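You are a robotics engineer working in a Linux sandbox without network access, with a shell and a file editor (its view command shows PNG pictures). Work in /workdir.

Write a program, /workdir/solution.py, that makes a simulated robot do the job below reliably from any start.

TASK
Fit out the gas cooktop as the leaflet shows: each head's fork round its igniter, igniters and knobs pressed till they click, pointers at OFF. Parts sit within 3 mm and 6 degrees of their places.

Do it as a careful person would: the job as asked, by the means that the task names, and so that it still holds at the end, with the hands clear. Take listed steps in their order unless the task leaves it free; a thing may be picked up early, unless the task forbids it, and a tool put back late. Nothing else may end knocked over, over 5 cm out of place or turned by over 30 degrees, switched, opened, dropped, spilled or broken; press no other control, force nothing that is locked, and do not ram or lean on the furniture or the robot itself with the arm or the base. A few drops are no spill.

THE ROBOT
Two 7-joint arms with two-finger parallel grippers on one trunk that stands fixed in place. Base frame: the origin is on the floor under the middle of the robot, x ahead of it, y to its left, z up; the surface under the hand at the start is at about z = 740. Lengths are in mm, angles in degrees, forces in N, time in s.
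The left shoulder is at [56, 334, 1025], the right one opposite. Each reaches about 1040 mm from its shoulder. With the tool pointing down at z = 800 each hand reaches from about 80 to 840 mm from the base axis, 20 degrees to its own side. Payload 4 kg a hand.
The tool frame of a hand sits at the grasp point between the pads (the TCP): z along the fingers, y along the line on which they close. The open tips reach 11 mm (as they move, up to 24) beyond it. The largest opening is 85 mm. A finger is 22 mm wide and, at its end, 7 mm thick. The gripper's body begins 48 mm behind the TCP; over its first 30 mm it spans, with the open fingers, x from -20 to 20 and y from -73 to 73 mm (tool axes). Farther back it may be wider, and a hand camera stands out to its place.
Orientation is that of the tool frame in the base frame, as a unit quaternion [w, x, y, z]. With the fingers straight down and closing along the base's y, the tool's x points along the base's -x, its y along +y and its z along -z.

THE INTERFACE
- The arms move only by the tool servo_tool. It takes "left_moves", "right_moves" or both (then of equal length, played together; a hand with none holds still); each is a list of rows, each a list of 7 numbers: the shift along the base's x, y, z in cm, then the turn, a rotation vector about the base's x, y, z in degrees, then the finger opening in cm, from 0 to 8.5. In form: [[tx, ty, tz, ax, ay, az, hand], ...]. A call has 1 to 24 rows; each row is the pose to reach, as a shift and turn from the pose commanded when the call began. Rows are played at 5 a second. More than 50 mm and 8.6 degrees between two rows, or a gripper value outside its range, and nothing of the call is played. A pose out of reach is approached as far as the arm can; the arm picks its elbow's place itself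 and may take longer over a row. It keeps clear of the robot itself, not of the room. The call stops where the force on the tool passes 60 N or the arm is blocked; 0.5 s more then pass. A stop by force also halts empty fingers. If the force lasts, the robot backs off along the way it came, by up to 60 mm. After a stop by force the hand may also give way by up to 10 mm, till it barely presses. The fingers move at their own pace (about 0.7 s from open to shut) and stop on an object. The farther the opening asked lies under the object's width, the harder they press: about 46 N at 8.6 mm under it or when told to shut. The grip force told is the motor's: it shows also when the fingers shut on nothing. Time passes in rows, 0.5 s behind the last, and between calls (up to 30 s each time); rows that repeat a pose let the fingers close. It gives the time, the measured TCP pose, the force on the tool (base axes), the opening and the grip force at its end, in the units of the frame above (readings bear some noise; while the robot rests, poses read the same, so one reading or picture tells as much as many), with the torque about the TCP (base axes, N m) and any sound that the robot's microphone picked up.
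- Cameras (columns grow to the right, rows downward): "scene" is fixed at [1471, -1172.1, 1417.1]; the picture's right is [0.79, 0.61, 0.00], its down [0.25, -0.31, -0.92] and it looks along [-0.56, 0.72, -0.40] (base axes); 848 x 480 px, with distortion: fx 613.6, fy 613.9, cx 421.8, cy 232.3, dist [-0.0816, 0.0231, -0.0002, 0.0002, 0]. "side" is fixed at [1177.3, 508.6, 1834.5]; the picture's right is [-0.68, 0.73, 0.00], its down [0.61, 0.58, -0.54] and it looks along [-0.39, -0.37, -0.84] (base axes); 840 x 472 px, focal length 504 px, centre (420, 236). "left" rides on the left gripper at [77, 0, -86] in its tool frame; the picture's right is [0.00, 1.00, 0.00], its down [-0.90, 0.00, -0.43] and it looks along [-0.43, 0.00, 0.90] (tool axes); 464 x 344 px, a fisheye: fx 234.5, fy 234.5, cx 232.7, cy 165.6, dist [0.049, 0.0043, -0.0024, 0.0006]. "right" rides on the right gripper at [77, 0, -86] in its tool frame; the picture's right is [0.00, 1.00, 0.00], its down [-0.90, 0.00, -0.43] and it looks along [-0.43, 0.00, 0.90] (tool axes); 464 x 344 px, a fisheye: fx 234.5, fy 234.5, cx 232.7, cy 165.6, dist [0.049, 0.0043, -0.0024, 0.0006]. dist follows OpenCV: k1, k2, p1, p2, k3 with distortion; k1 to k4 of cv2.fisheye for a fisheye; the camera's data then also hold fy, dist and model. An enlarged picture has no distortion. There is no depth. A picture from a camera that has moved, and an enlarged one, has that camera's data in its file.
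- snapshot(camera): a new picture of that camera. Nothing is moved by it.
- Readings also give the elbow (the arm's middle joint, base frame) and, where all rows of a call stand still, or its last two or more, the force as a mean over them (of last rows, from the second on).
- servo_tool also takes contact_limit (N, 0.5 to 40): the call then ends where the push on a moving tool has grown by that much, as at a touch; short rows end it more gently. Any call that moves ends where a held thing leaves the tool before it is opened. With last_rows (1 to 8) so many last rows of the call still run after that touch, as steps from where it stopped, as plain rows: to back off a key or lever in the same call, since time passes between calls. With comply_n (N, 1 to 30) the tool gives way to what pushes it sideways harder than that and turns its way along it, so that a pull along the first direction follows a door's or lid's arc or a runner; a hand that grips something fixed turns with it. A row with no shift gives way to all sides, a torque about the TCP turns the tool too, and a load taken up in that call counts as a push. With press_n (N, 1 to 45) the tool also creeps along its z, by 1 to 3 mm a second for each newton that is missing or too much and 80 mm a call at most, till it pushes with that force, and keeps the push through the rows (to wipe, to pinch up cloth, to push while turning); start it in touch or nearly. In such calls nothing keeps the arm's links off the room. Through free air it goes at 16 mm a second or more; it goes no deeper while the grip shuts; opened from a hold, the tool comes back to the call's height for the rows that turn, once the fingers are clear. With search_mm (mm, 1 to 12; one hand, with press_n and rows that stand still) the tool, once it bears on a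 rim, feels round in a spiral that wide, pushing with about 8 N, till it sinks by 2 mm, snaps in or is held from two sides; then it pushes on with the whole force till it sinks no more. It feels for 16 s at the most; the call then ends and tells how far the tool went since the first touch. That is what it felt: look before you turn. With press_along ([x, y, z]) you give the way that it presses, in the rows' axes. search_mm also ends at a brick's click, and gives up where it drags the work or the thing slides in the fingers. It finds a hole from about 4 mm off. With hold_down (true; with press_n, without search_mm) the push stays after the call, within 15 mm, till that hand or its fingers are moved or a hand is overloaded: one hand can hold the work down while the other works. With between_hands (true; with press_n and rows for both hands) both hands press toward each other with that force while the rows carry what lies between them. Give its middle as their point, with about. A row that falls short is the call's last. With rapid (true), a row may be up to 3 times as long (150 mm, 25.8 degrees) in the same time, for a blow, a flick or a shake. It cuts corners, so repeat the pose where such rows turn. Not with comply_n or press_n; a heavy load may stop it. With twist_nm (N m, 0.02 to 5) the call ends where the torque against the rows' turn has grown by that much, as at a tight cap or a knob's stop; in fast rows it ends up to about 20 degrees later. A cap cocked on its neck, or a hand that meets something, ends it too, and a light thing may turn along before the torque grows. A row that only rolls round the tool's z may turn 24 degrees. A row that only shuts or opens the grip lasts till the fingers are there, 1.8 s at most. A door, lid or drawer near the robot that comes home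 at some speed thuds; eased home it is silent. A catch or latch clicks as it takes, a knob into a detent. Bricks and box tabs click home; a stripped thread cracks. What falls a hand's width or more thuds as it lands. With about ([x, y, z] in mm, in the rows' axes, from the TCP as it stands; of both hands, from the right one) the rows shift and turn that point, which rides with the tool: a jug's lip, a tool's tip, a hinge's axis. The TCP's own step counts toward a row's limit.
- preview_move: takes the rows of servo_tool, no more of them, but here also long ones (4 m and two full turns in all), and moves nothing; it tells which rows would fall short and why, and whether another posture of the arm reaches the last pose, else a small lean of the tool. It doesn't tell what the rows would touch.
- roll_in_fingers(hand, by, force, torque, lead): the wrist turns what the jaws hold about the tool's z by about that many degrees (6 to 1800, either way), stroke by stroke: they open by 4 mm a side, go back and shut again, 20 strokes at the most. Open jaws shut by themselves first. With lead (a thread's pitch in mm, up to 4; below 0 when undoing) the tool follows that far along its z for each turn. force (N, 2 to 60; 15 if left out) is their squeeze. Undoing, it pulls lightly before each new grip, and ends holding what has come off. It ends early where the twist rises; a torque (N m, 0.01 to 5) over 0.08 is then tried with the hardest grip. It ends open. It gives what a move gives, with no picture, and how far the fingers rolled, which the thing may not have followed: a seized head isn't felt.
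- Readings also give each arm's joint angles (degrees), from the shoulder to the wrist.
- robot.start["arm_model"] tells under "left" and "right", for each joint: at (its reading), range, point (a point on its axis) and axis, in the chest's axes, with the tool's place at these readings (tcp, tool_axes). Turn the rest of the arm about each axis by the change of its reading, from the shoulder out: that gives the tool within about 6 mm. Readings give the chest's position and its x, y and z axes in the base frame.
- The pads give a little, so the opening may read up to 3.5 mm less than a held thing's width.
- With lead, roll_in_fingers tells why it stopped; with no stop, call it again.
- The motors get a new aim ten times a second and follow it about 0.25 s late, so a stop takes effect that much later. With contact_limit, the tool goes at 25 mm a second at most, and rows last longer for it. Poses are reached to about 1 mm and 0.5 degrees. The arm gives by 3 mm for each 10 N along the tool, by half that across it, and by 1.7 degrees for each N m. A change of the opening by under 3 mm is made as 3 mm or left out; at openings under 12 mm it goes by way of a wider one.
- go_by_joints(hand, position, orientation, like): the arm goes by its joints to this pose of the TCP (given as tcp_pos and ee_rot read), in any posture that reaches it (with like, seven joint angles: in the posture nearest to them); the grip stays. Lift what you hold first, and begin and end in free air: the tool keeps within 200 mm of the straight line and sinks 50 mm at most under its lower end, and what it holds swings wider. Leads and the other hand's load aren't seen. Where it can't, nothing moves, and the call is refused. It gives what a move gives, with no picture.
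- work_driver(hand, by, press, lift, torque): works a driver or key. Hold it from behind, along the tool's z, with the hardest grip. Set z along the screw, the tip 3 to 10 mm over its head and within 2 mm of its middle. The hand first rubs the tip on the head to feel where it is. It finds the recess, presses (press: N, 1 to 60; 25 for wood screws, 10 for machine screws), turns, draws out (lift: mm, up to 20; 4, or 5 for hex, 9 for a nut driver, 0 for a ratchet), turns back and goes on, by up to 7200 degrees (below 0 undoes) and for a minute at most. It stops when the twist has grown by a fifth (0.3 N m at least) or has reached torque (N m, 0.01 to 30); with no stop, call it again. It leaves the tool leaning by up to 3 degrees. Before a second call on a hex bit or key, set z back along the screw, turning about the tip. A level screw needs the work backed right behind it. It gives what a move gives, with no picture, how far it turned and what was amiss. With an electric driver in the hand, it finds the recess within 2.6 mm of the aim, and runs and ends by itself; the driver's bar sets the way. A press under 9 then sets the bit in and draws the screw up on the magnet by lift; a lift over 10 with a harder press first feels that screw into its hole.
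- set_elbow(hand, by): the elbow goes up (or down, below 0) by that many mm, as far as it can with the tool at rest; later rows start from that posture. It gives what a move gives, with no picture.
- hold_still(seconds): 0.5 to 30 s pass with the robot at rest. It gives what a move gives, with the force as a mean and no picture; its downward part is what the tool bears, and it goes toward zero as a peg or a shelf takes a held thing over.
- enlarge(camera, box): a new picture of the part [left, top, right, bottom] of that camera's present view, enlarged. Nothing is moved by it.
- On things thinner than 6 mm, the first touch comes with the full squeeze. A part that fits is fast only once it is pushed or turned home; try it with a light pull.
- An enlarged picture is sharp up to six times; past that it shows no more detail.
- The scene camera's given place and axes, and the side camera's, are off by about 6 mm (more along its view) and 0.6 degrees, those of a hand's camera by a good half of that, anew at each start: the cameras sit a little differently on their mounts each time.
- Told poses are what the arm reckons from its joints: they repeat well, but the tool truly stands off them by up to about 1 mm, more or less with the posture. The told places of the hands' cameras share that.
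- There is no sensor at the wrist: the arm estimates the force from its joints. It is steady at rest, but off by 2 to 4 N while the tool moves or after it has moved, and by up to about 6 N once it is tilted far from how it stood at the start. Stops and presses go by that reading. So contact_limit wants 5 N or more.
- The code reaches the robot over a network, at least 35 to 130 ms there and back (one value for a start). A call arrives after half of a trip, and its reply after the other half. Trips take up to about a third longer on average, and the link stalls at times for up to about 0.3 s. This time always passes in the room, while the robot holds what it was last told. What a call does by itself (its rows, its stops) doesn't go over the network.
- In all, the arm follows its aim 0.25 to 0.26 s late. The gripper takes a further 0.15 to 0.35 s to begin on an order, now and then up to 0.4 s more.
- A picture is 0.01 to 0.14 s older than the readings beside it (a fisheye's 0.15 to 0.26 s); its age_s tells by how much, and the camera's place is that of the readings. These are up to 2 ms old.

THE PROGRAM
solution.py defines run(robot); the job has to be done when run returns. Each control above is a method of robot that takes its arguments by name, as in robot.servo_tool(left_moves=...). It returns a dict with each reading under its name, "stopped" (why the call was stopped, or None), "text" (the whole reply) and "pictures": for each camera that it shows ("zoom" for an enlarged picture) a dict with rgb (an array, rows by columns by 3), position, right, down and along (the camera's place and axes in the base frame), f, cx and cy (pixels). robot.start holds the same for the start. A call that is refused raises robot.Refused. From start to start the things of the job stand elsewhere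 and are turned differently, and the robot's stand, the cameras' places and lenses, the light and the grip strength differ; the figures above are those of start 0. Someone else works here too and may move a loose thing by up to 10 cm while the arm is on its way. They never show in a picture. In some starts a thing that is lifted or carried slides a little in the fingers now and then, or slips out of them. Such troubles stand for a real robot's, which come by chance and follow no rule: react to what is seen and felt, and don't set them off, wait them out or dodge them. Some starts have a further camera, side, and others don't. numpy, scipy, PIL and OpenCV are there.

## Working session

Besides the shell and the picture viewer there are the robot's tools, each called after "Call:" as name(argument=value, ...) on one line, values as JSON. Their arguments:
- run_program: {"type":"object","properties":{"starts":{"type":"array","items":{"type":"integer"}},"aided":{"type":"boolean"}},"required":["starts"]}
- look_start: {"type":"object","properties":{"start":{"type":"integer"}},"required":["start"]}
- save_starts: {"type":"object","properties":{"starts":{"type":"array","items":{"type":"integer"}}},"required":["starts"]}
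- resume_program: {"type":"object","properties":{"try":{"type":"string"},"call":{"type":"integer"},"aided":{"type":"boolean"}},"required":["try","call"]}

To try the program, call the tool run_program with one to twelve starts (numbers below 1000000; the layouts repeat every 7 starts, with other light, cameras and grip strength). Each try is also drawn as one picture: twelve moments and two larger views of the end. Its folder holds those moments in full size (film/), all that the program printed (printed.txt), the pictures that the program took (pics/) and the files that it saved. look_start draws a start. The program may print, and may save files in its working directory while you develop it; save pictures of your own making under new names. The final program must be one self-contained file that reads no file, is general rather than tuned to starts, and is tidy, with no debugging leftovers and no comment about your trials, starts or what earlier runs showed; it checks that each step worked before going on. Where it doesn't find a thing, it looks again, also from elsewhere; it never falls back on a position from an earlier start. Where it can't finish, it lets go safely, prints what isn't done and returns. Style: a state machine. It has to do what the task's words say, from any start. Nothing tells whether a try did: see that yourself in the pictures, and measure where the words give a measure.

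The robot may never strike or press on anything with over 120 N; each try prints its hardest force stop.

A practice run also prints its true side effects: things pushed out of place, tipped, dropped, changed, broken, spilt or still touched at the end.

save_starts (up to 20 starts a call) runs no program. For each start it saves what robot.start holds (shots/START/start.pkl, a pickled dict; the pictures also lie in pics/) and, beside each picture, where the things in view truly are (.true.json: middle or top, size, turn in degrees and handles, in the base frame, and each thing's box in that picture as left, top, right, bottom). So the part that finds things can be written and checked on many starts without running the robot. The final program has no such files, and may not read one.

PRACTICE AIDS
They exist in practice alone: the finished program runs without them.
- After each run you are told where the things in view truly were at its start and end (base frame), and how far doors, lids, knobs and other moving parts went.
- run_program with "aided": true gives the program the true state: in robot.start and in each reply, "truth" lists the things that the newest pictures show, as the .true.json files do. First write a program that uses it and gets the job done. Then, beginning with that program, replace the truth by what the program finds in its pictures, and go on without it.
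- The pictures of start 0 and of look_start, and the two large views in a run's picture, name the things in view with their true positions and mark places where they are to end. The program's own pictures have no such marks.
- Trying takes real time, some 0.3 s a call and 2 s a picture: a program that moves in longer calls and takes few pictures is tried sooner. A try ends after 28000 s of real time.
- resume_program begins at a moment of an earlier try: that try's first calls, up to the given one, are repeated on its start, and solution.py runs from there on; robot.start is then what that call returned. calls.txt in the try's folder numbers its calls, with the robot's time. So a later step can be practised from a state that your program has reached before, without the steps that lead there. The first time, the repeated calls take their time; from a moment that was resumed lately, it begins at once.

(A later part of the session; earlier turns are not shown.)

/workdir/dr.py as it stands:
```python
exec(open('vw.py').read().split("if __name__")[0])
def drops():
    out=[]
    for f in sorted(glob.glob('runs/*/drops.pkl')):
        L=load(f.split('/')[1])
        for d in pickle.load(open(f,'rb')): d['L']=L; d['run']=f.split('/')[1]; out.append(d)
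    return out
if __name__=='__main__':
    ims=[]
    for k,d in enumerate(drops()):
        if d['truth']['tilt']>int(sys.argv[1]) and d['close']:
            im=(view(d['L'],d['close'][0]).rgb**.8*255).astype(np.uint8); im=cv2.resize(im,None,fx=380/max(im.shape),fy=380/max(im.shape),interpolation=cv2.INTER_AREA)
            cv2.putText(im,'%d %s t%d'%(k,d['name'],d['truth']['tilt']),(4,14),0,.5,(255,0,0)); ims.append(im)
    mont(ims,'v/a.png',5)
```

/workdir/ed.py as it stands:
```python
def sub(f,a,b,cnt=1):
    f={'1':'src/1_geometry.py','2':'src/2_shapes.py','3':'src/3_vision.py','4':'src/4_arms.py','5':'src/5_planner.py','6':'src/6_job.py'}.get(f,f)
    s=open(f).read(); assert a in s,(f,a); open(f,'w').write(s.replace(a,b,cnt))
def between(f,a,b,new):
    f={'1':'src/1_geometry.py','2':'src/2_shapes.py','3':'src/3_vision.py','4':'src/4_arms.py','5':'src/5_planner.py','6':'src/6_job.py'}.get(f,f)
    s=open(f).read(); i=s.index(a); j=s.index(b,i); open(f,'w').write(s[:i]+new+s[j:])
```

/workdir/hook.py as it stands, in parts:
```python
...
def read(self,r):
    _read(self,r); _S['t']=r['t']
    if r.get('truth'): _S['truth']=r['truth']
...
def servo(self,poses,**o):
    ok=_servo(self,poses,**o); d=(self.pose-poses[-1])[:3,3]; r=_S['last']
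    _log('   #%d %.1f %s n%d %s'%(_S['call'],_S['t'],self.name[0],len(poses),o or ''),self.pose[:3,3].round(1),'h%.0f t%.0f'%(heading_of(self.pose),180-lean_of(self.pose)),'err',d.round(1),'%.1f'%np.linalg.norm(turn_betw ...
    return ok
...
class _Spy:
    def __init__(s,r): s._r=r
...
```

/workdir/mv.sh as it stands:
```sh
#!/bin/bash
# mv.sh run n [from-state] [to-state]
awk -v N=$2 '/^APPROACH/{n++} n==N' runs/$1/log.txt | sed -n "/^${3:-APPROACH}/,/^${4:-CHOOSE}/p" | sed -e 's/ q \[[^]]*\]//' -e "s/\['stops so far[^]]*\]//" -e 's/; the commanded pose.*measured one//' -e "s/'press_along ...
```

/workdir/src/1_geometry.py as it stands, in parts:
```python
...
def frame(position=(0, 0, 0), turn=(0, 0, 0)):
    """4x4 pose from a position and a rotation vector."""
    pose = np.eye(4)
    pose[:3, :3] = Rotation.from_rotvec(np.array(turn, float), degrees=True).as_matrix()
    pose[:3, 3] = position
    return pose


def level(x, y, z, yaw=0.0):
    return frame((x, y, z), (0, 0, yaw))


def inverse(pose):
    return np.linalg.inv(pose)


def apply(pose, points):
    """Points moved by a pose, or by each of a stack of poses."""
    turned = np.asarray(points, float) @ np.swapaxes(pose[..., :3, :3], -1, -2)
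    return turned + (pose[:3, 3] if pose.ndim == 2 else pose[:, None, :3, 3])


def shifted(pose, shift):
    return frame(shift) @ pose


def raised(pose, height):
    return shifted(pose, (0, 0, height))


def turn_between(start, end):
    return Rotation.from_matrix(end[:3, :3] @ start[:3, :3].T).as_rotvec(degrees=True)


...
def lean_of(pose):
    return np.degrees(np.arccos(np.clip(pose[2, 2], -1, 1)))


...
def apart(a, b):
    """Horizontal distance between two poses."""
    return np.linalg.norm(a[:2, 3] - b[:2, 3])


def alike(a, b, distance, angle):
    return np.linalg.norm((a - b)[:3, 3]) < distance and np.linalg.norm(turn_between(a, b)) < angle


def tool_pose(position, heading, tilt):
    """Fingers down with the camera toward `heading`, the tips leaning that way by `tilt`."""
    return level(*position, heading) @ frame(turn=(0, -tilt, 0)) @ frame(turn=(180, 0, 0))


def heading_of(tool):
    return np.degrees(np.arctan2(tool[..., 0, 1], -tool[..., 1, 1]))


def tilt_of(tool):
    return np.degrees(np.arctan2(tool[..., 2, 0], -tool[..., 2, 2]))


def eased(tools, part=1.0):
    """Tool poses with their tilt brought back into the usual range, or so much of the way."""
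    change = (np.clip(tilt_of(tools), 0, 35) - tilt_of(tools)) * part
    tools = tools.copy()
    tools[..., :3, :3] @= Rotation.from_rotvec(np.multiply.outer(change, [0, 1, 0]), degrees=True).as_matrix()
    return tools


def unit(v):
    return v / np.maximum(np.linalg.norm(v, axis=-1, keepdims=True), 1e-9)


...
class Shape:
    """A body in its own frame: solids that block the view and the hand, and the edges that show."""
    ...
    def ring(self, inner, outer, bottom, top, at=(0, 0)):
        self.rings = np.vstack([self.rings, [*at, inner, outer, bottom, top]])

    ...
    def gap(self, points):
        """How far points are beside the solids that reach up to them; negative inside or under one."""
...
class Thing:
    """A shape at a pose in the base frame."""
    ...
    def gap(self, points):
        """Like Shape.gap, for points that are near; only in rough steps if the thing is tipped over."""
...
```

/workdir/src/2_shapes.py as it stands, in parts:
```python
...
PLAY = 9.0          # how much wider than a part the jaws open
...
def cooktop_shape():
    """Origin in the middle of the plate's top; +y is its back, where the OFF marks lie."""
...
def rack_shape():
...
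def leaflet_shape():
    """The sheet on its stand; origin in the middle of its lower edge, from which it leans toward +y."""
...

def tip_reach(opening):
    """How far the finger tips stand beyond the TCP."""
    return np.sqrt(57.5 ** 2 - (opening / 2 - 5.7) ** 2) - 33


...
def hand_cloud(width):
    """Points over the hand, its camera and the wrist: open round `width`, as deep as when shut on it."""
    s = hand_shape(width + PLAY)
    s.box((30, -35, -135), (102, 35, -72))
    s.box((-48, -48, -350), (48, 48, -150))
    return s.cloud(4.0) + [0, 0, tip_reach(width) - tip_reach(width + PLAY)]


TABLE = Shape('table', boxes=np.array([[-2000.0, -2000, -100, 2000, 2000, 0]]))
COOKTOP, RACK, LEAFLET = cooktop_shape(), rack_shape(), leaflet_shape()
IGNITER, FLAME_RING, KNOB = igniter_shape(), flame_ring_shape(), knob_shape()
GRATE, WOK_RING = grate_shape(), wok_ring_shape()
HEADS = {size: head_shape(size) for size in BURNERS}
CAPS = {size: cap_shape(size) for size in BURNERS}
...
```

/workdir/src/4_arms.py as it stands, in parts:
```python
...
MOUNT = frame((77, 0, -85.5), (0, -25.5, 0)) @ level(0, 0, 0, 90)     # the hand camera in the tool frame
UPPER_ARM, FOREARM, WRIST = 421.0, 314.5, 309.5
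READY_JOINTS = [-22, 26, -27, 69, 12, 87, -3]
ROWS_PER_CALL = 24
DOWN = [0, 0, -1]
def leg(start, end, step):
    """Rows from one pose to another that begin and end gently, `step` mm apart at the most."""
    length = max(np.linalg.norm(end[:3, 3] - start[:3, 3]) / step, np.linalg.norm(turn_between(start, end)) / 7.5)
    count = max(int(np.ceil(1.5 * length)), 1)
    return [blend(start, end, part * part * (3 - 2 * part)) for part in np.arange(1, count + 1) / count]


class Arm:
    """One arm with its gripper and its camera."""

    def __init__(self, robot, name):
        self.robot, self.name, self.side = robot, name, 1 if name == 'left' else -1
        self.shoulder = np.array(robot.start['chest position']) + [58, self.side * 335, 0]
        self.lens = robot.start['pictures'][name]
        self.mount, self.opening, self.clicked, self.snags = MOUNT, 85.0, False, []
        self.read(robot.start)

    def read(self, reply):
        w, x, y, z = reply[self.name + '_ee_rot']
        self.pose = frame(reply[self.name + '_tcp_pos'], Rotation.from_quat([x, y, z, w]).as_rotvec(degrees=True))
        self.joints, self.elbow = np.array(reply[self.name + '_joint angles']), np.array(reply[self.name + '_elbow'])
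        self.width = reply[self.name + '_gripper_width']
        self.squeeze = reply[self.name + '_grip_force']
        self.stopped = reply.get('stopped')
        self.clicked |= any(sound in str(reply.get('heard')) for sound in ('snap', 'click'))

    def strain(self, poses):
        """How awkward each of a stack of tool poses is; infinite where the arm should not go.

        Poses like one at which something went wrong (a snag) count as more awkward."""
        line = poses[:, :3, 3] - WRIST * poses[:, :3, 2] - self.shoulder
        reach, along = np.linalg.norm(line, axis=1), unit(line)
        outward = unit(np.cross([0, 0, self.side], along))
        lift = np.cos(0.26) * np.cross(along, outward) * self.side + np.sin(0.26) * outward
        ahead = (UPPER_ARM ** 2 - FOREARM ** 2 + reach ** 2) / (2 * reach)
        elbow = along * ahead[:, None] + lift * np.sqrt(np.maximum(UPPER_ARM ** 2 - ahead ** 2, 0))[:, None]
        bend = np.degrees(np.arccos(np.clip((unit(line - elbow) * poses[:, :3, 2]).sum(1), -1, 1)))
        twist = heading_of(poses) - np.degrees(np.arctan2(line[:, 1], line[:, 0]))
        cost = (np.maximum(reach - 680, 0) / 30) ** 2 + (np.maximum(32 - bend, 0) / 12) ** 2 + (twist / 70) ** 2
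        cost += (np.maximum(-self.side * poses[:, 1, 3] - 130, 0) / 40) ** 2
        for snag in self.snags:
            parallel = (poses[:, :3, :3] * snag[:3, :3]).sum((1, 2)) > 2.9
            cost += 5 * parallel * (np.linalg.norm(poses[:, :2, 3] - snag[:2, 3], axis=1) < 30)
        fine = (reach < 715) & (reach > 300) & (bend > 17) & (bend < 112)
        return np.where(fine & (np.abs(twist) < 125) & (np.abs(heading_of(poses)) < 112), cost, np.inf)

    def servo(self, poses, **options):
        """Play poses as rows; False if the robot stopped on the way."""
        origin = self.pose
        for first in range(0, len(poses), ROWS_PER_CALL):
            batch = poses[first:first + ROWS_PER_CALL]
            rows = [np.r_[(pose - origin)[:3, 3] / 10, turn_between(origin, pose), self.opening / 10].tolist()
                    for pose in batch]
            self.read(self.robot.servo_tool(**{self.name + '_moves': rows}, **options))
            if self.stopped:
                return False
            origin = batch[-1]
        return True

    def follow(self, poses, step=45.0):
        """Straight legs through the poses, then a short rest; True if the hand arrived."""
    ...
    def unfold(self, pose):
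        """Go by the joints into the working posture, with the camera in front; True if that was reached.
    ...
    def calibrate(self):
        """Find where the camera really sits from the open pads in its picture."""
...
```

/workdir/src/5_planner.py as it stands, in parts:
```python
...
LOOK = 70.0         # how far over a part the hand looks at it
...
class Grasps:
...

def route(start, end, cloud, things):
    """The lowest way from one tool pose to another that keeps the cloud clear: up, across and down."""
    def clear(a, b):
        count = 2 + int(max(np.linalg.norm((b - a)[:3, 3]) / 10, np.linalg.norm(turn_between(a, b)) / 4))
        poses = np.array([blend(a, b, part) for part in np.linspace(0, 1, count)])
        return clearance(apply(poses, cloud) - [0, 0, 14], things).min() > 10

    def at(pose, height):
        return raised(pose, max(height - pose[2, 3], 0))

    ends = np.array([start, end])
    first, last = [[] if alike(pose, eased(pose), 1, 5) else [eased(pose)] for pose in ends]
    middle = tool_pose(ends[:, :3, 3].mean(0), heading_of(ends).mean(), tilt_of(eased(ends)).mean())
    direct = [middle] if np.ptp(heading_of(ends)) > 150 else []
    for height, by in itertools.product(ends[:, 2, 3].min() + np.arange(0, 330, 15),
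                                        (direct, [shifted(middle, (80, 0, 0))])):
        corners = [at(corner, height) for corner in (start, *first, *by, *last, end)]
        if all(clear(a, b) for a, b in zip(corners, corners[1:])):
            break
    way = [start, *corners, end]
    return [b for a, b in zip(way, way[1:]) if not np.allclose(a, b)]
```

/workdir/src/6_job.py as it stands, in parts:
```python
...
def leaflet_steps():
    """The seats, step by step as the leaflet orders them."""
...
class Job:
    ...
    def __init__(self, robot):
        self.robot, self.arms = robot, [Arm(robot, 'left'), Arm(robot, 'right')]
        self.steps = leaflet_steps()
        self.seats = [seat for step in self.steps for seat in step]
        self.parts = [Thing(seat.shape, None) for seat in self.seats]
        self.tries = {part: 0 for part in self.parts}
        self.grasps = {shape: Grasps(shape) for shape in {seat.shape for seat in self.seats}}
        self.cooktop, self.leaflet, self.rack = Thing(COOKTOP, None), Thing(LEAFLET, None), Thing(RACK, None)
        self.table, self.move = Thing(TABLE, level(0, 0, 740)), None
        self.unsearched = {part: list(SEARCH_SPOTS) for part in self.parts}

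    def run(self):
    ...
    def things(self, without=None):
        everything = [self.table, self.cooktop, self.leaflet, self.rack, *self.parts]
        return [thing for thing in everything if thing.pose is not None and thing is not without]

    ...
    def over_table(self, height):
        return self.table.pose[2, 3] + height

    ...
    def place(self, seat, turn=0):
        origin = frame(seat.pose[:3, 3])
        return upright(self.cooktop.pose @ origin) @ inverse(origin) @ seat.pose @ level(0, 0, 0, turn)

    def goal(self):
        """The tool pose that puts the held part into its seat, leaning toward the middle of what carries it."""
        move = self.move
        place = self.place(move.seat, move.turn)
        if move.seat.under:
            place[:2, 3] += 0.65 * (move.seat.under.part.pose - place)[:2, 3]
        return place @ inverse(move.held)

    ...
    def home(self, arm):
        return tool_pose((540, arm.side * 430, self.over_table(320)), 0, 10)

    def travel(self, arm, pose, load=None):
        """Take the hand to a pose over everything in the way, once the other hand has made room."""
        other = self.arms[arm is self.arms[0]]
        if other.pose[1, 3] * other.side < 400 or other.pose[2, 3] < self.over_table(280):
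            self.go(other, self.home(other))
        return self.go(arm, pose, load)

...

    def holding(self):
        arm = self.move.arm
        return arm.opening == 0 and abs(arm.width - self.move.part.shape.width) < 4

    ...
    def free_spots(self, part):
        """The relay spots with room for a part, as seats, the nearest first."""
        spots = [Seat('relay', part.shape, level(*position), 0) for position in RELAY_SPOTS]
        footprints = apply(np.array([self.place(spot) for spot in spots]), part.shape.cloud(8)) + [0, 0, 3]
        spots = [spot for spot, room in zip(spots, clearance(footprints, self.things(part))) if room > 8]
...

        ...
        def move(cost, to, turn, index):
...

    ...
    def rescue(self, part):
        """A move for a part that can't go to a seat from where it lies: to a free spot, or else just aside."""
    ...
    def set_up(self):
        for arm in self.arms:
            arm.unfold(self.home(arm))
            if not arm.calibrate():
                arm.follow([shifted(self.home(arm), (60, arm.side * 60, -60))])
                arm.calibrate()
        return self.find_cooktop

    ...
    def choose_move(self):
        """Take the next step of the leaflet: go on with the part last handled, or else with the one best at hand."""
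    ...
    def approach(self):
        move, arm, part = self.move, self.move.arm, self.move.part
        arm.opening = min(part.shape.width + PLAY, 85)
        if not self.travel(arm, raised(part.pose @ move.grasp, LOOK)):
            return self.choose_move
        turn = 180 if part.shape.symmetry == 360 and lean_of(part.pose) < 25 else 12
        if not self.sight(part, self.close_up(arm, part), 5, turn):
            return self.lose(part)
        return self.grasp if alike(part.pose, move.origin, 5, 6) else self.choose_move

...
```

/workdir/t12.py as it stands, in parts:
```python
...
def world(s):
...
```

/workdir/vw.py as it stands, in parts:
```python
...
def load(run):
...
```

```bash
cd /workdir && python3 - <<'E'
import numpy as np
np.set_printoptions(precision=3,suppress=True,linewidth=200)
R=np.load('v/sw.npy'); ok=(R[:,11]>2)&(R[:,13]>0)&(R[:,9]>0); print((R[:,11]<2).sum(),(R[:,13]<0).sum(),(R[:,9]<0).sum(),(R[:,13]>117).sum(),(abs(R[:,14])>175).sum()); print(R[~ok][:12].round()); R=R[ok]
for cols in ([],[1],[1,2],[1,2,3],[1,2,3,4]):
    A=np.c_[np.ones(len(R)),R[:,cols]]; x=np.linalg.lstsq(A,R[:,0],rcond=None)[0]; e=A@x-R[:,0]; print(cols,x.round(3),e.std().round(1),np.percentile(np.abs(e),[90,99,100]).round())
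# distance of upper arm from post
sh=np.array([58,335.]); t=np.linspace(0,1,20)[:,None,None]; P=sh+(R[:,5:7]-sh)*t
d=np.hypot(np.maximum(P[...,0]-115,0),np.maximum(490-P[...,1],0)).min(0); print(np.sort(d)[:20].round()); print(R[np.argsort(d)[:12]][:,[0,1,2,3,4,5,6,15,16,17]].round())
E
```

```text
4 27 11 2 1
[[ -21.   46.    0.   56.  349.  397.  225. 1254.   18.   57.   27.  127.  -34.  -41.  -22.  579.  520.  786.]
 [ -51.   45.   -3.   59.  527.  407.  122. 1142.   32.   73.   54.   91.  -35.   -5.  -34.  769.  499.  802.]
 [   5.   32.   -3.   21.  301.  -17.  365. 1437.   21.  -12.   16.  135.   24.   41.  -53.  337.  385.  975.]
 [ -52.    1.  -46.   59.  535.  163.  -64. 1132.   76.   75.   56.   90.  -20.   -3.  -51.  688.  -43.  795.]
 [  -9.   38.   14.   30.  325.  260.  335. 1395.    0.   28.   20.  131.  -20.   -6.   -3.  486.  507.  841.]
 [ -60.  -13.  -56.   79.  361.   18.  -81. 1105.   97.   78.   61.  126.  -27.  -43.  -56.  550.  -27.  883.]
 [  -7.  -37.  -57.   24.  366.  162.  100. 1362.   67.   36.   14.  124.   -0.   -2.  -20.  354.  -46.  787.]
 [   1.  -90.   12.    6.  445.   40.  339. 1445.    9.   -3.   21.  108.   -5.   76.  103.  339.  364. 1057.]
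 [  81.   -7.   13.   77.  381.  275.  691. 1048.  -58.   88.  -78.  118.   -5.  -52.   86.  727.  384.  923.]
 [  37.   17.   17.   72.  548.  364.  576. 1180.  -38.   69.  -39.   84.   -9.  -41.   43.  863.  576.  875.]
 [   4.  -30.    4.   17.  361.   11.  355. 1442.   21.   -8.   23.  124.   -8.   49.   37.  369.  306. 1004.]
 [   2.  -47.   15.   16.  388.   42.  339. 1445.   11.   -3.   27.  119.  -15.   57.   70.  375.  343. 1008.]]
[] [-14.941] 14.9 [23. 48. 70.]
[1] [-16.054  -0.183] 10.0 [15. 35. 59.]
[1, 2] [-15.93   -0.183   0.012] 10.0 [15. 35. 58.]
[1, 2, 3] [-13.984  -0.184   0.012  -0.107] 9.8 [16. 33. 52.]
[1, 2, 3, 4] [ 8.12  -0.187 -0.003 -0.115 -0.04 ] 8.8 [13. 32. 54.]
[45. 47. 52. 56. 56. 58. 63. 70. 70. 74. 78. 79. 80. 82. 85. 87. 88. 88. 90. 92.]
[[ 23.  -3.  37.  52. 492. 259. 612. 697. 616. 830.]
 [ -2. -34.  56.  67. 359. 252. 597. 494. 469. 855.]
 [ 32. -21.  31.  70. 531. 295. 633. 781. 507. 865.]
 [-12. -43.  64.  32. 354. 226. 536. 333. 538. 797.]
 [-11. -59.  62.  26. 441. 234. 544. 335. 605. 805.]
 [ -1. -70.  50.  55. 672. 307. 627. 578. 610. 885.]
 [ -6. -68.  53.  64. 404. 281. 578. 405. 395. 844.]
 [ -5. -66.  48.  34. 536. 302. 578. 486. 576. 760.]
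 [-13.  -9.  65.  28. 345. 199. 475. 343. 613. 849.]
 [ 15.  -7.  28.  63. 358. 279. 543. 647. 469. 877.]
 [ 11. -78.  38.  67. 671. 368. 610. 635. 457. 771.]
 [ -7. -70.  46.  31. 609. 308. 554. 533. 616. 855.]]
```

```bash
cd /workdir && W=200 ./mv.sh 015_start32 10 | grep -v "^ fit.* v\[.*\] q0.[6-9].* 0. \] $" | head -40; echo; W=200 ./mv.sh 015_start34 4 APPROACH HUNT
```

```text
APPROACH t=315 real=333 small cap / small cap / left lean 0 cost 1.4
 #229 319.1 l n14 [442.5 295. 837.7] h25 t15 err [ 0.9 -0.5 0.8] 0.3 F [ 1.4 0.2 -1.2] w 55.6 0.0 
GRASP t=319 real=335
 #231 320.9 l n6 [441.9 296.4 791.3] h25 t15 err [0.3 0.6 1.3] 0.4 F [ 2.4 0.6 -0.5] w 55.6 0.0 
 #232 322.3 l n4 [441.2 295.6 779.3] h25 t15 err [-0.4 -0.2 -0.7] 0.2 F [ 1.2 1.2 -0.3] w 55.6 0.0 
 #233 323.6 l n4 {cl: 8} [441.7 295.6 766.2] h25 t15 err [ 0.1 -0.2 0.2] 0.5 F [1.4 1.5 1.3] w 55.6 0.1 
 #234 325.2 l n1 [441.7 295.6 766.3] h25 t15 err [0. 0. 0.1] 0.0 F [1.6 1.7 1.3] w 0.0 22.3 
PUT_BACK t=325 real=338
 #235 326.5 l n1 [441.7 295.6 766.3] h25 t15 err [0. 0. 0.] 0.0 F [1.5 1.5 1.2] w 54.9 0.0 
 #236 328.3 l n6 [442.3 295.2 836.3] h25 t15 err [ 0.6 -0.4 0. ] 0.0 F [ 0.9 -0.5 -0.5] w 54.9 0.1 
 FORGET small cap [445. 297. 739. 90. 0.]
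HUNT t=328 real=340
 #237 331.1 l n9 [387.1 296.8 992.8] h0 t0 err [-0.6 -0.4 -0.2] 0.3 F [ 1. 0.4 -2.5] w 85.2 0.2 
 #239 333.5 l n9 [408.3 202. 966.7] h-25 t0 err [0.6 0.2 0.7] 0.4 F [ 1.4 2.3 -0.9] w 85.2 0.0 
 #241 365.7 l n8 [468.5 292.2 848.7] h-0 t0 err [0.6 0. 0.5] 0.5 F [ 0.6 0.8 -1.2] w 85.2 0.0 
 #243 367.9 l n8 [482.7 250.6 833.3] h-25 t0 err [ 0.2 -0.5 0.6] 0.2 F [ 0.7 1.2 -0.4] w 85.2 0.0 
 #245 371.1 l n13 [482.4 332.7 833.5] h25 t0 err [-0.1 -0.6 0.8] 0.1 F [ 2. -0.4 -1. ] w 85.2 0.1 
 INSPECT0 small cap [533. 292. 744.] v [101, 102, 103] True [532.8 292.7 739.4 -0.1 0.2] 
HUNT t=371 real=404
CHOOSE_MOVE t=371 real=404

APPROACH t=168 real=197 large head / large head / right lean 0 cost 0.0
 #118 173.7 l n16 [ 540.5 429.6 1058.6] h-0 t10 err [ 0.5 -0.4 0.7] 0.2 F [-0.4 1.4 1.2] w 22.1 0.0 
 #119 176.7 r n12 [ 786.4 -296.5 831.5] h4 t10 err [-0.5 -0.5 2. ] 0.2 F [-0.7 -0.1 -0.6] w 71.2 0.1 
 fit77 large head v[60] q0.96 [ 788.5 -296.1 737.3 83.7 0. ] 
GRASP t=177 real=202
 #121 178.7 r n6 [ 787.2 -296.5 785.5] h4 t10 err [ 0.3 -0.3 1.9] 0.3 F [-1.2 0.2 -0.9] w 71.2 0.0 
 #122 180.2 r n4 [ 787.2 -295.8 773.2] h3 t10 err [ 0.3 0.4 -0.4] 0.4 F [-2.2 1.2 1. ] w 71.2 0.1 
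 #123 181.6 r n4 {cl: 8} [ 786.9 -296.7 759.7] h4 t10 err [-0. -0.5 0.6] 0.2 F [-0.5 -0.2 0.6] w 71.2 0.8 
 #124 183.4 r n1 [ 789.8 -297.7 769.6] h3 t11 err [ 2.9 -1. 9.9] 1.0 F [-1.2 -0.1 10. ] w 0.0 31.0 
PUT_BACK t=183 real=206
 #125 185.8 r n1 [ 789.5 -297.6 769.9] h3 t11 err [-0.3 0.1 0.3] 0.0 F [-0.6 1.6 -1. ] w 71.5 0.1 
 #126 187.6 r n6 [ 786.7 -296.7 829.5] h3 t10 err [ -2.8 0.9 -10.4] 0.7 F [-1.6 -0.5 -1.4] w 71.5 0.2 
 FORGET large head [ 789. -296. 737. 84. 0.]
HUNT t=188 real=209
```

```bash
cd /workdir && cp -r src old/src_run015 && python3 - <<'E'
from ed import *
sub('2','''def tip_reach(opening):''','''def posts_shape():
    """Room beside the shoulders, in the base frame, that the elbows keep out of: the bench has a post there."""
    s = Shape('posts')
    for side in (-1, 1):
        s.ring(0, 85, 0, 2000, (65, side * 545))
    return s


def tip_reach(opening):''')
sub('2',"COOKTOP, RACK, LEAFLET = cooktop_shape(), rack_shape(), leaflet_shape()","COOKTOP, RACK, LEAFLET, POSTS = cooktop_shape(), rack_shape(), leaflet_shape(), posts_shape()")
sub('4',"READY_JOINTS = [-22, 26, -27, 69, 12, 87, -3]\n","LINK = 60.0         # the radius kept clear round the upper arm and the forearm\nREADY_JOINTS = [-3, 18, 15, 83, -8, 70, 18]     # at the home pose, with the elbow a little inboard\n")
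between('4','    def __init__(self, robot, name):','    def read(self, reply):','''    def __init__(self, robot, name, obstacles):
        self.robot, self.name, self.side, self.obstacles = robot, name, 1 if name == 'left' else -1, obstacles
        self.chest, self.lens = frame(robot.start['chest position']), robot.start['pictures'][name]
        self.model = {key: np.array(value) for key, value in robot.start['arm_model'][name].items()}
        self.shoulder = apply(self.chest, (58, self.side * 335, 0))
        self.mount, self.opening, self.clicked, self.snags = MOUNT, 85.0, False, []
        self.read(robot.start)
        self.first_pose = self.pose

''')
sub('4',"        self.joints, self.elbow = np.array(reply[self.name + '_joint angles']), np.array(reply[self.name + '_elbow'])\n","        self.joints = np.array(reply[self.name + '_joint angles'])\n")
between('4','    def strain(self, poses):','    def servo(self, poses','''    def room(self, elbows, wrists):
        """How far the links keep clear of the obstacles, for stacks of elbow and wrist positions."""
        shares = np.linspace(0.2, 1, 5)[:, None, None]
        points = np.vstack([self.shoulder + (elbows - self.shoulder) * shares, elbows + (wrists - elbows) * shares])
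        gaps = [thing.shape.gap(apply(inverse(thing.pose), points.reshape(-1, 3) - [0, 0, LINK]))
                for thing in self.obstacles if thing.pose is not None]
        return np.reshape(gaps, (-1, len(elbows))).min(0) - LINK

    def strain(self, poses):
        """How awkward each of a stack of tool poses is; infinite where the arm should not go.

        Poses like one at which something went wrong (a snag) count as more awkward."""
        line, heading = poses[:, :3, 3] - WRIST * poses[:, :3, 2] - self.shoulder, heading_of(poses)
        reach, along = np.linalg.norm(line, axis=1), unit(line)
        inward, swivel = unit(np.cross([0, 0, -self.side], along)), np.radians(8 + 0.18 * self.side * heading)[:, None]
        lift = np.cos(swivel) * np.cross(inward, along) * self.side + np.sin(swivel) * inward
        ahead = (UPPER_ARM ** 2 - FOREARM ** 2 + reach ** 2) / (2 * reach)
        elbow = along * ahead[:, None] + lift * np.sqrt(np.maximum(UPPER_ARM ** 2 - ahead ** 2, 0))[:, None]
        bend = np.degrees(np.arccos(np.clip((unit(line - elbow) * poses[:, :3, 2]).sum(1), -1, 1)))
        twist = heading - np.degrees(np.arctan2(line[:, 1], line[:, 0]))
        room = self.room(self.shoulder + elbow, self.shoulder + line)
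        cost = (np.maximum(reach - 680, 0) / 30) ** 2 + (np.maximum(32 - bend, 0) / 12) ** 2 + (twist / 70) ** 2
        cost += (np.maximum(-self.side * poses[:, 1, 3] - 130, 0) / 40) ** 2 + (np.maximum(30 - room, 0) / 15) ** 2
        for snag in self.snags:
            parallel = (poses[:, :3, :3] * snag[:3, :3]).sum((1, 2)) > 2.9
            cost += 5 * parallel * (np.linalg.norm(poses[:, :2, 3] - snag[:2, 3], axis=1) < 30)
        fine = (reach < 715) & (reach > 300) & (bend > 17) & (bend < 112) & (room > 0)
        return np.where(fine & (np.abs(twist) < 125) & (np.abs(heading) < 112), cost, np.inf)

    def chain(self, joints):
        """At some joint angles: the tool's pose, a point on each joint's axis, and these axes."""
        pose, points, axes = self.chest, [], []
        for point, axis, turn in zip(self.model['point'], self.model['axis'], joints - self.model['at']):
            points, axes = points + [apply(pose, point)], axes + [pose[:3, :3] @ axis]
            pose = pose @ frame(point, axis * turn) @ frame(-point)
        return pose @ inverse(self.chest) @ self.first_pose, np.array(points), np.array(axes)

    def can_follow(self, poses):
        """Rehearse a way, turning the joints as little as possible like the robot does.

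        True if they stay within their ranges and the links keep clear, or no less so than now."""
        rows = [row for a, b in zip([self.pose, *poses], poses) for row in leg(a, b, 45)]
        joints, links = [self.joints], []
        for row in rows + rows[-1:] * 3:
            tool, points, axes = self.chain(joints[-1])
            slopes = np.c_[np.cross(axes, tool[:3, 3] - points) / 1000, axes]
            miss = np.r_[(row - tool)[:3, 3] / 1000, np.radians(turn_between(tool, row))]
            turn = slopes @ np.linalg.solve(slopes.T @ slopes + 1e-4 * np.eye(6), miss)
            joints, links = joints + [joints[-1] + np.degrees(turn)], links + [points[[3, 5]]]
        room, (low, high) = self.room(*np.swapaxes(links, 0, 1)), self.model['range'].T
        return (alike(tool, rows[-1], 5, 3) and room.min() > min(room[0] - 3, 0)
                and (np.min(joints, 0) > low - 3).all() and (np.max(joints, 0) < high + 3).all())

''')
between('5','def route(start, end, cloud, things):','    def clear(a, b):','''def route(arm, end, cloud, things):
    """The lowest way for an arm to a tool pose that keeps the cloud clear: up, across and down; None if none."""
''')
s=open('src/5_planner.py').read(); i=s.index("    ends = np.array([start, end])")
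s=s[:i]+'''    ends = np.array([arm.pose, end])
    first, last = [[] if alike(pose, eased(pose), 1, 5) else [eased(pose)] for pose in ends]
    middle = tool_pose(ends[:, :3, 3].mean(0), heading_of(ends).mean(), tilt_of(eased(ends)).mean())
    direct = [middle] if np.ptp(heading_of(ends)) > 150 else []
    for height, by in itertools.product(ends[:, 2, 3].min() + np.arange(0, 345, 15),
                                        (direct, [shifted(middle, (80, 0, 0))])):
        corners = [at(corner, height) for corner in (arm.pose, *first, *by, *last, end)]
        if all(clear(a, b) for a, b in zip(corners, corners[1:])):
            way = [b for a, b in zip([arm.pose, *corners], corners) if not np.allclose(a, b) and b is not corners[-1]]
            way += [end] if np.allclose(corners[-1], end) else [corners[-1], end]
            if arm.can_follow(way):
                return way
'''
open('src/5_planner.py','w').write(s)
sub('6',"""        self.robot, self.arms = robot, [Arm(robot, 'left'), Arm(robot, 'right')]
        self.steps = leaflet_steps()
""","""        self.cooktop, self.leaflet, self.rack = Thing(COOKTOP, None), Thing(LEAFLET, None), Thing(RACK, None)
        self.arms = [Arm(robot, name, [Thing(POSTS, frame()), self.leaflet]) for name in ('left', 'right')]
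        self.robot, self.steps = robot, leaflet_steps()
""")
sub('6',"""        self.cooktop, self.leaflet, self.rack = Thing(COOKTOP, None), Thing(LEAFLET, None), Thing(RACK, None)
        self.table""","        self.table")
between('6','    def travel(self, arm, pose, load=None):','    def holding(self):','''    def park(self, arm):
        """Send an arm home, and restore its posture if that has drifted."""
        if not self.go(arm, self.home(arm)) or np.abs(arm.joints - READY_JOINTS).max() > 15:
            arm.unfold(self.home(arm))

    def travel(self, arm, pose, load=None):
        """Take the hand to a pose over everything in the way, once the other hand has made room."""
        other = self.arms[arm is self.arms[0]]
        if other.pose[1, 3] * other.side < 400 or other.pose[2, 3] < self.over_table(280):
            self.park(other)
        return self.go(arm, pose, load)

    def go(self, arm, pose, load=None):
        cloud = hand_cloud(max(arm.width, arm.opening) - PLAY)
        if load:
            cloud = np.vstack([cloud, apply(self.move.held, load.shape.cloud(8))])
        for _ in range(2):
            way = route(arm, pose, cloud, self.things(load))
            if way and arm.follow(way, 35 if load else 48):
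                return True
            if load and not self.holding():
                return False
            if not way:
                break
        arm.snags.append(pose)
        return False

''')
sub('6',"""        if not self.travel(arm, raised(part.pose @ move.grasp, LOOK)):
            return self.choose_move""","""        if not self.travel(arm, raised(part.pose @ move.grasp, LOOK)):
            self.park(arm)
            return self.choose_move""")
sub('6',"""            arm.unfold(self.home(arm))
            if not arm.calibrate():""","""            if not any(arm.unfold(self.home(arm)) for _ in range(3)):
                return self.report
            if not arm.calibrate():""")
sub('hook.py',"'el',self.elbow.round()","'el',np.round(r[self.name+'_elbow'])")
E
grep -n "route(" src/*.py t12.py; cat t12.py
```

```text
src/5_planner.py:142:def route(arm, end, cloud, things):
src/6_job.py:147:            way = route(arm, pose, cloud, self.things(load))
t12.py:22:        cloud=np.vstack([hand_cloud(m.part.shape.width-PLAY),apply(m.held,m.part.shape.cloud(8))]); w=route(raised(a,20),raised(b,m.seat.entry+30),cloud,j.things(m.part))
exec(open('/workdir/dev.py').read().replace('[1-3]','[1-6]'))
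TN={'pan grate':GRATE,'burner knob':KNOB,'wok ring':WOK_RING,'flame ring':FLAME_RING,'igniter':IGNITER,**{k+' burner head':HEADS[k] for k in BURNERS},**{k+' burner cap':CAPS[k] for k in BURNERS}}
LEAF={0:(394,-75),1:(398,3),2:(419,-26),3:(400,0),4:(420,-27),5:(425,-120),6:(423,34)}
class R: pass
def world(s):
    r=R(); r.start=pickle.load(open(f'shots/{s}/start.pkl','rb')); j=Job(r)
    for t in things(s):
        if t['name']=='gas cooktop': j.cooktop.pose=level(*t['centre'][:2],786,t['yaw']); continue
        sh=TN[t['name']]; p=next(p for p in j.parts if p.shape is sh and p.pose is None)
        p.pose=level(*t['centre'][:2],746.5 if sh is IGNITER else 740,t['yaw'])@level(0,-8.5 if 'head' in sh.name else 0,0)
    for p in j.parts:
        if p.pose is None: p.pose=level(695,275,746.5) if p.shape is IGNITER else level(790,440,740,110)
    j.rack.pose=level(740,275,740); j.leaflet.pose=level(LEAF[s][0]+15,LEAF[s][1],740,90)
    return j
if __name__=='__main__':
  for s in map(int,sys.argv[1:]):
    j=world(s); print('start',s)
    for k in range(25):
        t0=time.time()
        if j.choose_move()!=j.approach: break
        m=j.move; a=m.part.pose@m.grasp; b=j.goal(); t1=time.time()
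        cloud=np.vstack([hand_cloud(m.part.shape.width-PLAY),apply(m.held,m.part.shape.cloud(8))]); w=route(raised(a,20),raised(b,m.seat.entry+30),cloud,j.things(m.part))
        print('  %-14s %-10s %-5s cost %.1f tilt %2.0f head %4.0f %4.0f'%(m.seat.name,m.part.shape.name[-10:],m.arm.name,m.cost,180-lean_of(a),heading_of(a),heading_of(b)),a[:3,3].round(),[int(p[2,3]) for p in w],'%.1fs %.1fs'%(t1-t0,time.time()-t1))
        m.part.pose=j.place(m.seat,m.turn); m.seat.part=m.part
    print([s.name for s in j.seats if not s.part])
```

```bash
cd /workdir && python3 - <<'E'
from ed import *
between('5',"            way = [b for a, b in zip([arm.pose, *corners]","            if arm.can_follow(way):","""            stops = [arm.pose, *corners, end]
            way = [b for a, b in zip(stops, stops[1:]) if not np.allclose(a, b)] or [end]
""")
s=open('t12.py').read(); i=s.index("if __name__")
s=s[:i]+'''def kin(j):
    """make the arms move kinematically"""
    for arm in j.arms:
        def servo(poses,arm=arm,**o):
            q=arm.joints.astype(float); arm.least=getattr(arm,'least',1e3)
            for row in list(poses)+[poses[-1]]*2:
                tool,pts,ax=arm.chain(q); S=np.c_[np.cross(ax,tool[:3,3]-pts)/1000,ax]; e=np.r_[(row-tool)[:3,3]/1000,np.radians(turn_between(tool,row))]
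                q=q+np.degrees(S@np.linalg.solve(S.T@S+1e-4*np.eye(6),e)); arm.least=min(arm.least,arm.room(pts[[3]],pts[[5]])[0])
            arm.joints=q; arm.pose=arm.chain(q)[0]; arm.stopped=None; return True
        def unfold(pose,arm=arm,quiet=False):
            if not quiet: print('     UNFOLD',arm.name,(arm.joints-READY_JOINTS).round())
            arm.joints=np.array(READY_JOINTS,float); arm.servo([pose]*3); return True
        arm.servo=servo; arm.unfold=unfold; unfold(j.home(arm),quiet=True); arm.least=1e3
def play(j,verbose=True):
    m=j.move; arm=m.arm; a=m.part.pose@m.grasp; arm.least=1e3; arm.opening=arm.width=min(85,m.part.shape.width+PLAY); ok=[j.travel(arm,raised(a,LOOK))]; ok+=[arm.follow([a])]; qa=arm.joints
    b=j.goal(); arm.opening=0; arm.width=m.part.shape.width; arm.follow([raised(a,20)]); ok+=[j.travel(arm,raised(b,m.seat.entry+30),m.part)]; ok+=[arm.follow([b])]; qb=arm.joints; arm.follow([raised(b,LOOK)])
    if verbose or not all(ok): print('  %-14s %-10s %-5s cost %.1f tilt %2.0f %2.0f head %4.0f %4.0f'%(m.seat.name,m.part.shape.name[-10:],arm.name,m.cost,tilt_of(a),tilt_of(b),heading_of(a),heading_of(b)),a[:3,3].round(),'J3 %.0f J6 %.0f %.0f room %.0f'%(qb[2],qa[5],qb[5],arm.least),'' if all(ok) else ok)
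    m.part.pose=j.place(m.seat,m.turn); m.seat.part=m.part; return all(ok)
if __name__=='__main__':
  for s in map(int,sys.argv[1:]):
    j=world(s); kin(j); print('start',s,j.arms[0].joints.round(),j.arms[1].joints.round()); t0=time.time(); n=0; least=1e3
    for k in range(25):
        if j.choose_move()!=j.approach: break
        play(j,len(sys.argv)<3); n+=1; least=min(least,j.move.arm.least)
    print([s.name for s in j.seats if not s.part],n,'moves, least room %.0f, %.0fs'%(least,time.time()-t0))
'''
open('t12.py','w').write(s)
E
python3 t12.py 1
```

```text
start 1 [-3. 18. 15. 84. -8. 70. 19.] [-3. 18. 15. 84. -8. 70. 19.]
  large igniter  igniter    left  cost 0.0 tilt 10 10 head   -5  -40 [737. 275. 783.] J3 4 J6 50 47 room 65 
  small igniter  igniter    left  cost 0.0 tilt 15 15 head   -5  -20 [781. 275. 783.] J3 7 J6 47 44 room 84 
  medium igniter igniter    left  cost 0.0 tilt 10 10 head   -5  -25 [692. 275. 783.] J3 6 J6 42 30 room 83 
  large head     large head right cost 0.1 tilt 15 15 head    8   20 [ 811. -308.  762.] J3 9 J6 51 29 room 56 
  medium head    edium head right cost 0.2 tilt 15 15 head   22   25 [ 688. -277.  764.] J3 14 J6 32 42 room 76 
  small head     small head right cost 3.1 tilt 30 30 head   35   30 [ 583. -263.  766.] J3 12 J6 -3 35 room 45 
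  flame ring     flame ring left  cost 1.3 tilt 15 15 head    2  -40 [691. 380. 766.] J3 9 J6 32 43 room 66 
  medium cap     medium cap left  cost 0.8 tilt 10 10 head   -1  -25 [606. 322. 765.] J3 11 J6 29 34 room 80 
  small cap      small cap  left  cost 1.5 tilt 10 10 head  -39  -20 [512. 291. 766.] J3 15 J6 20 62 room 70 
  large cap      large cap  right cost 2.1 tilt  0  0 head  -50   25 [ 412. -279.  761.] J3 7 J6 23 57 room 68 
  small knob     knob       left  cost 1.7 tilt 30 30 head  -21  -23 [779. 340. 768.] J3 23 J6 22 41 room 30 
  medium knob    knob       left  cost 4.3 tilt 35 35 head  -25  -23 [901. 335. 768.] J3 27 J6 38 36 room 33 
  relay          knob       left  cost 4.7 tilt 15 15 head   -3  -23 [786. 440. 768.] J3 25 J6 51 58 room 74 
     UNFOLD left [16.  2. 23.  1. -9.  1.  8.]
  large knob     knob       right cost 0.4 tilt 20 20 head   22   22 [712. -45. 814.] J3 5 J6 38 50 room 66 
  large grate    grate      right cost 0.2 tilt 10 10 head  -11   -0 [ 730. -480.  805.] J3 14 J6 54 40 room 65 
  small grate    grate      left  cost 0.6 tilt  5  5 head   -0   -0 [412. 458. 804.] J3 16 J6 23 69 room 57 
  medium grate   grate      right cost 0.6 tilt 10 10 head    8   -0 [ 512. -455.  805.] J3 19 J6 27 64 room 59 
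  wok ring       wok ring   left  cost 0.1 tilt 10 10 head   35  -50 [631. 538. 775.] J3 4 J6 40 60 room 66 
[] 18 moves, least room 30, 14s
```

```bash
cd /workdir && python3 t12.py 0 2 3 4 5 6
```

```text
start 0 [-3. 18. 15. 84. -8. 70. 19.] [-3. 18. 15. 84. -8. 70. 19.]
     UNFOLD right [14.  1. 20.  1. -7.  1.  7.]
     UNFOLD left [14.  1. 20.  1. -7.  1.  7.]
     UNFOLD left [ 18.   2.  26.   1. -10.   1.  10.]
     UNFOLD right [13.  1. 18.  1. -7.  1.  7.]
[] 18 moves, least room 48, 16s
start 2 [-3. 18. 15. 84. -8. 70. 19.] [-3. 18. 15. 84. -8. 70. 19.]
     UNFOLD left [12.  1. 17.  1. -6.  1.  6.]
[] 19 moves, least room 21, 16s
start 3 [-3. 18. 15. 84. -8. 70. 19.] [-3. 18. 15. 84. -8. 70. 19.]
     UNFOLD right [13.  1. 18.  1. -7.  1.  7.]
     UNFOLD left [ 18.   2.  25.   1. -10.   1.   9.]
[] 19 moves, least room 28, 17s
start 4 [-3. 18. 15. 83. -8. 70. 19.] [-3. 18. 15. 84. -8. 70. 19.]
     UNFOLD left [ 21.   3.  30.   1. -12.   2.  11.]
     UNFOLD right [-13.   0. -19.   0.   7.  -1.  -5.]
[] 19 moves, least room 38, 11s
start 5 [-3. 18. 15. 84. -8. 70. 19.] [-3. 18. 15. 84. -8. 70. 19.]
     UNFOLD right [11.  1. 16.  1. -6.  1.  6.]
     UNFOLD left [17.  2. 24.  1. -9.  1.  9.]
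[] 19 moves, least room 42, 12s
start 6 [-3. 18. 15. 84. -8. 70. 19.] [-3. 18. 15. 84. -8. 70. 19.]
     UNFOLD left [17.  2. 24.  1. -9.  1.  9.]
[] 19 moves, least room 35, 17s
```

```bash
cd /workdir && cat > t32.py <<'E'
import sys
exec(open('t12.py').read().split("if __name__")[0]); SH={s.name:s for s in [COOKTOP,RACK,LEAFLET,IGNITER,FLAME_RING,KNOB,GRATE,WOK_RING,*HEADS.values(),*CAPS.values()]}
def rebuild(things,seated=()):
    r=R(); r.start=pickle.load(open(f'shots/0/start.pkl','rb')); j=Job(r)
    for a,b in things:
        if a in('cooktop','leaflet','rack','table'): getattr(j,a).pose=b
        else: next(p for p in j.parts if p.shape.name==a and p.pose is None).pose=b
    j.table.pose=level(0,0,j.cooktop.pose[2,3]-46)
    for s in j.seats:
        if s.name in seated: s.part=min([p for p in j.parts if p.shape is s.shape and p.pose is not None],key=lambda p:apart(p.pose,j.place(s)))
    kin(j); return j
def scene_at(run,t):
    L=pickle.load(open(f'runs/{run}/log.pkl','rb')); s=min(L['scenes'],key=lambda s:abs(s['t']-t)); return rebuild(s['things'],s['seated'])
if __name__=='__main__':
    j=scene_at('015_start33',164); part=next(p for p in j.parts if p.pose is not None and lean_of(p.pose)>45)
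    print([j.place(s)[:3,3].round() for s in j.free_spots(part)])
    for n in range(4):
        t0=time.time(); m=j.move=j.rescue(part); print(m.cost,lean_of(j.place(m.seat)),'%.1fs'%(time.time()-t0)); play(j); m.seat.part=None
        if lean_of(part.pose)<45: break
E
python3 t32.py
```

```text
[array([734., 315., 739.]), array([813., 314., 739.]), array([735., 425., 739.]), array([815., 424., 739.]), array([635., 427., 739.]), array([681., 136., 786.]), array([819.,   4., 786.]), array([750., -70., 786.]), array([ 757., -135.,  786.]), array([ 757., -195.,  786.]), array([ 725., -344.,  740.]), array([ 805., -346.,  740.]), array([ 625., -343.,  740.]), array([ 623., -453.,  740.])]
14.201609364804817 90.04736362957924 3.6s
  relay          igniter    left  cost 14.2 tilt  2 -0 head  -92  -91 [740. 306. 768.] J3 -4 J6 69 67 room 65 
10.822333931399662 0.04742693861210701 0.4s
  relay          igniter    left  cost 10.8 tilt -20 70 head  -91  -61 [733. 308. 768.] J3 -49 J6 72 44 room -15 [True, np.True_, False, np.True_]
```

```bash
cd /workdir && python3 - <<'E'
from dr import *
D=drops()
for k,d in enumerate(D):
    t=d['truth']
    if t['tilt']>3: print(k,d['name'],np.round(d['at'][:3,3]),t['centre'],'tilt',t['tilt'])
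import collections; print(collections.Counter(d['name'].split()[-1] for d in D if d['truth']['tilt']<=3))
E
grep -c "left the tool" runs/01[25]*/log.txt
```

```text
0 igniter [557. -39. 822.] [550.0, -20.0, 792.0] tilt 90
1 medium head [574. -50. 835.] [584.0, -72.0, 798.0] tilt 11
3 igniter [488. 126. 825.] [490.0, 125.0, 796.0] tilt 63
4 igniter [757. 228. 805.] [643.0, 310.0, 746.0] tilt 90
5 large head [ 715. -238.  812.] [740.0, -256.0, 753.0] tilt 11
8 igniter [706. 108. 824.] [696.0, 93.0, 792.0] tilt 90
10 large head [ 573. -129.  846.] [593.0, -160.0, 798.0] tilt 11
16 medium head [543.  81. 850.] [537.0, 76.0, 797.0] tilt 12
20 large head [ 580. -124.  849.] [583.0, -154.0, 797.0] tilt 10
22 medium head [ 684. -196.  820.] [667.0, -241.0, 764.0] tilt 73
23 small head [731.  92. 848.] [730.0, 100.0, 797.0] tilt 10
24 knob [823. 209. 818.] [799.0, 243.0, 758.0] tilt 90
27 grate [ 758. -269.  820.] [772.0, -289.0, 789.0] tilt 16
34 igniter [755. 180. 807.] [741.0, 207.0, 746.0] tilt 90
35 large head [ 730. -232.  823.] [748.0, -248.0, 768.0] tilt 69
37 small head [ 668. -123.  827.] [656.0, -142.0, 797.0] tilt 10
47 large head [ 614. -155.  841.] [625.0, -170.0, 797.0] tilt 9
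48 medium head [ 696. -119.  821.] [689.0, -140.0, 801.0] tilt 16
Counter({'igniter': 10, 'head': 9, 'grate': 7, 'knob': 5, 'cap': 1})
runs/012_start14/log.txt:2
runs/012_start15/log.txt:1
runs/012_start16/log.txt:2
runs/012_start17/log.txt:1
runs/015_start28/log.txt:0
runs/015_start29/log.txt:0
runs/015_start30/log.txt:0
runs/015_start31/log.txt:1
runs/015_start32/log.txt:0
runs/015_start33/log.txt:0
runs/015_start34/log.txt:0
```

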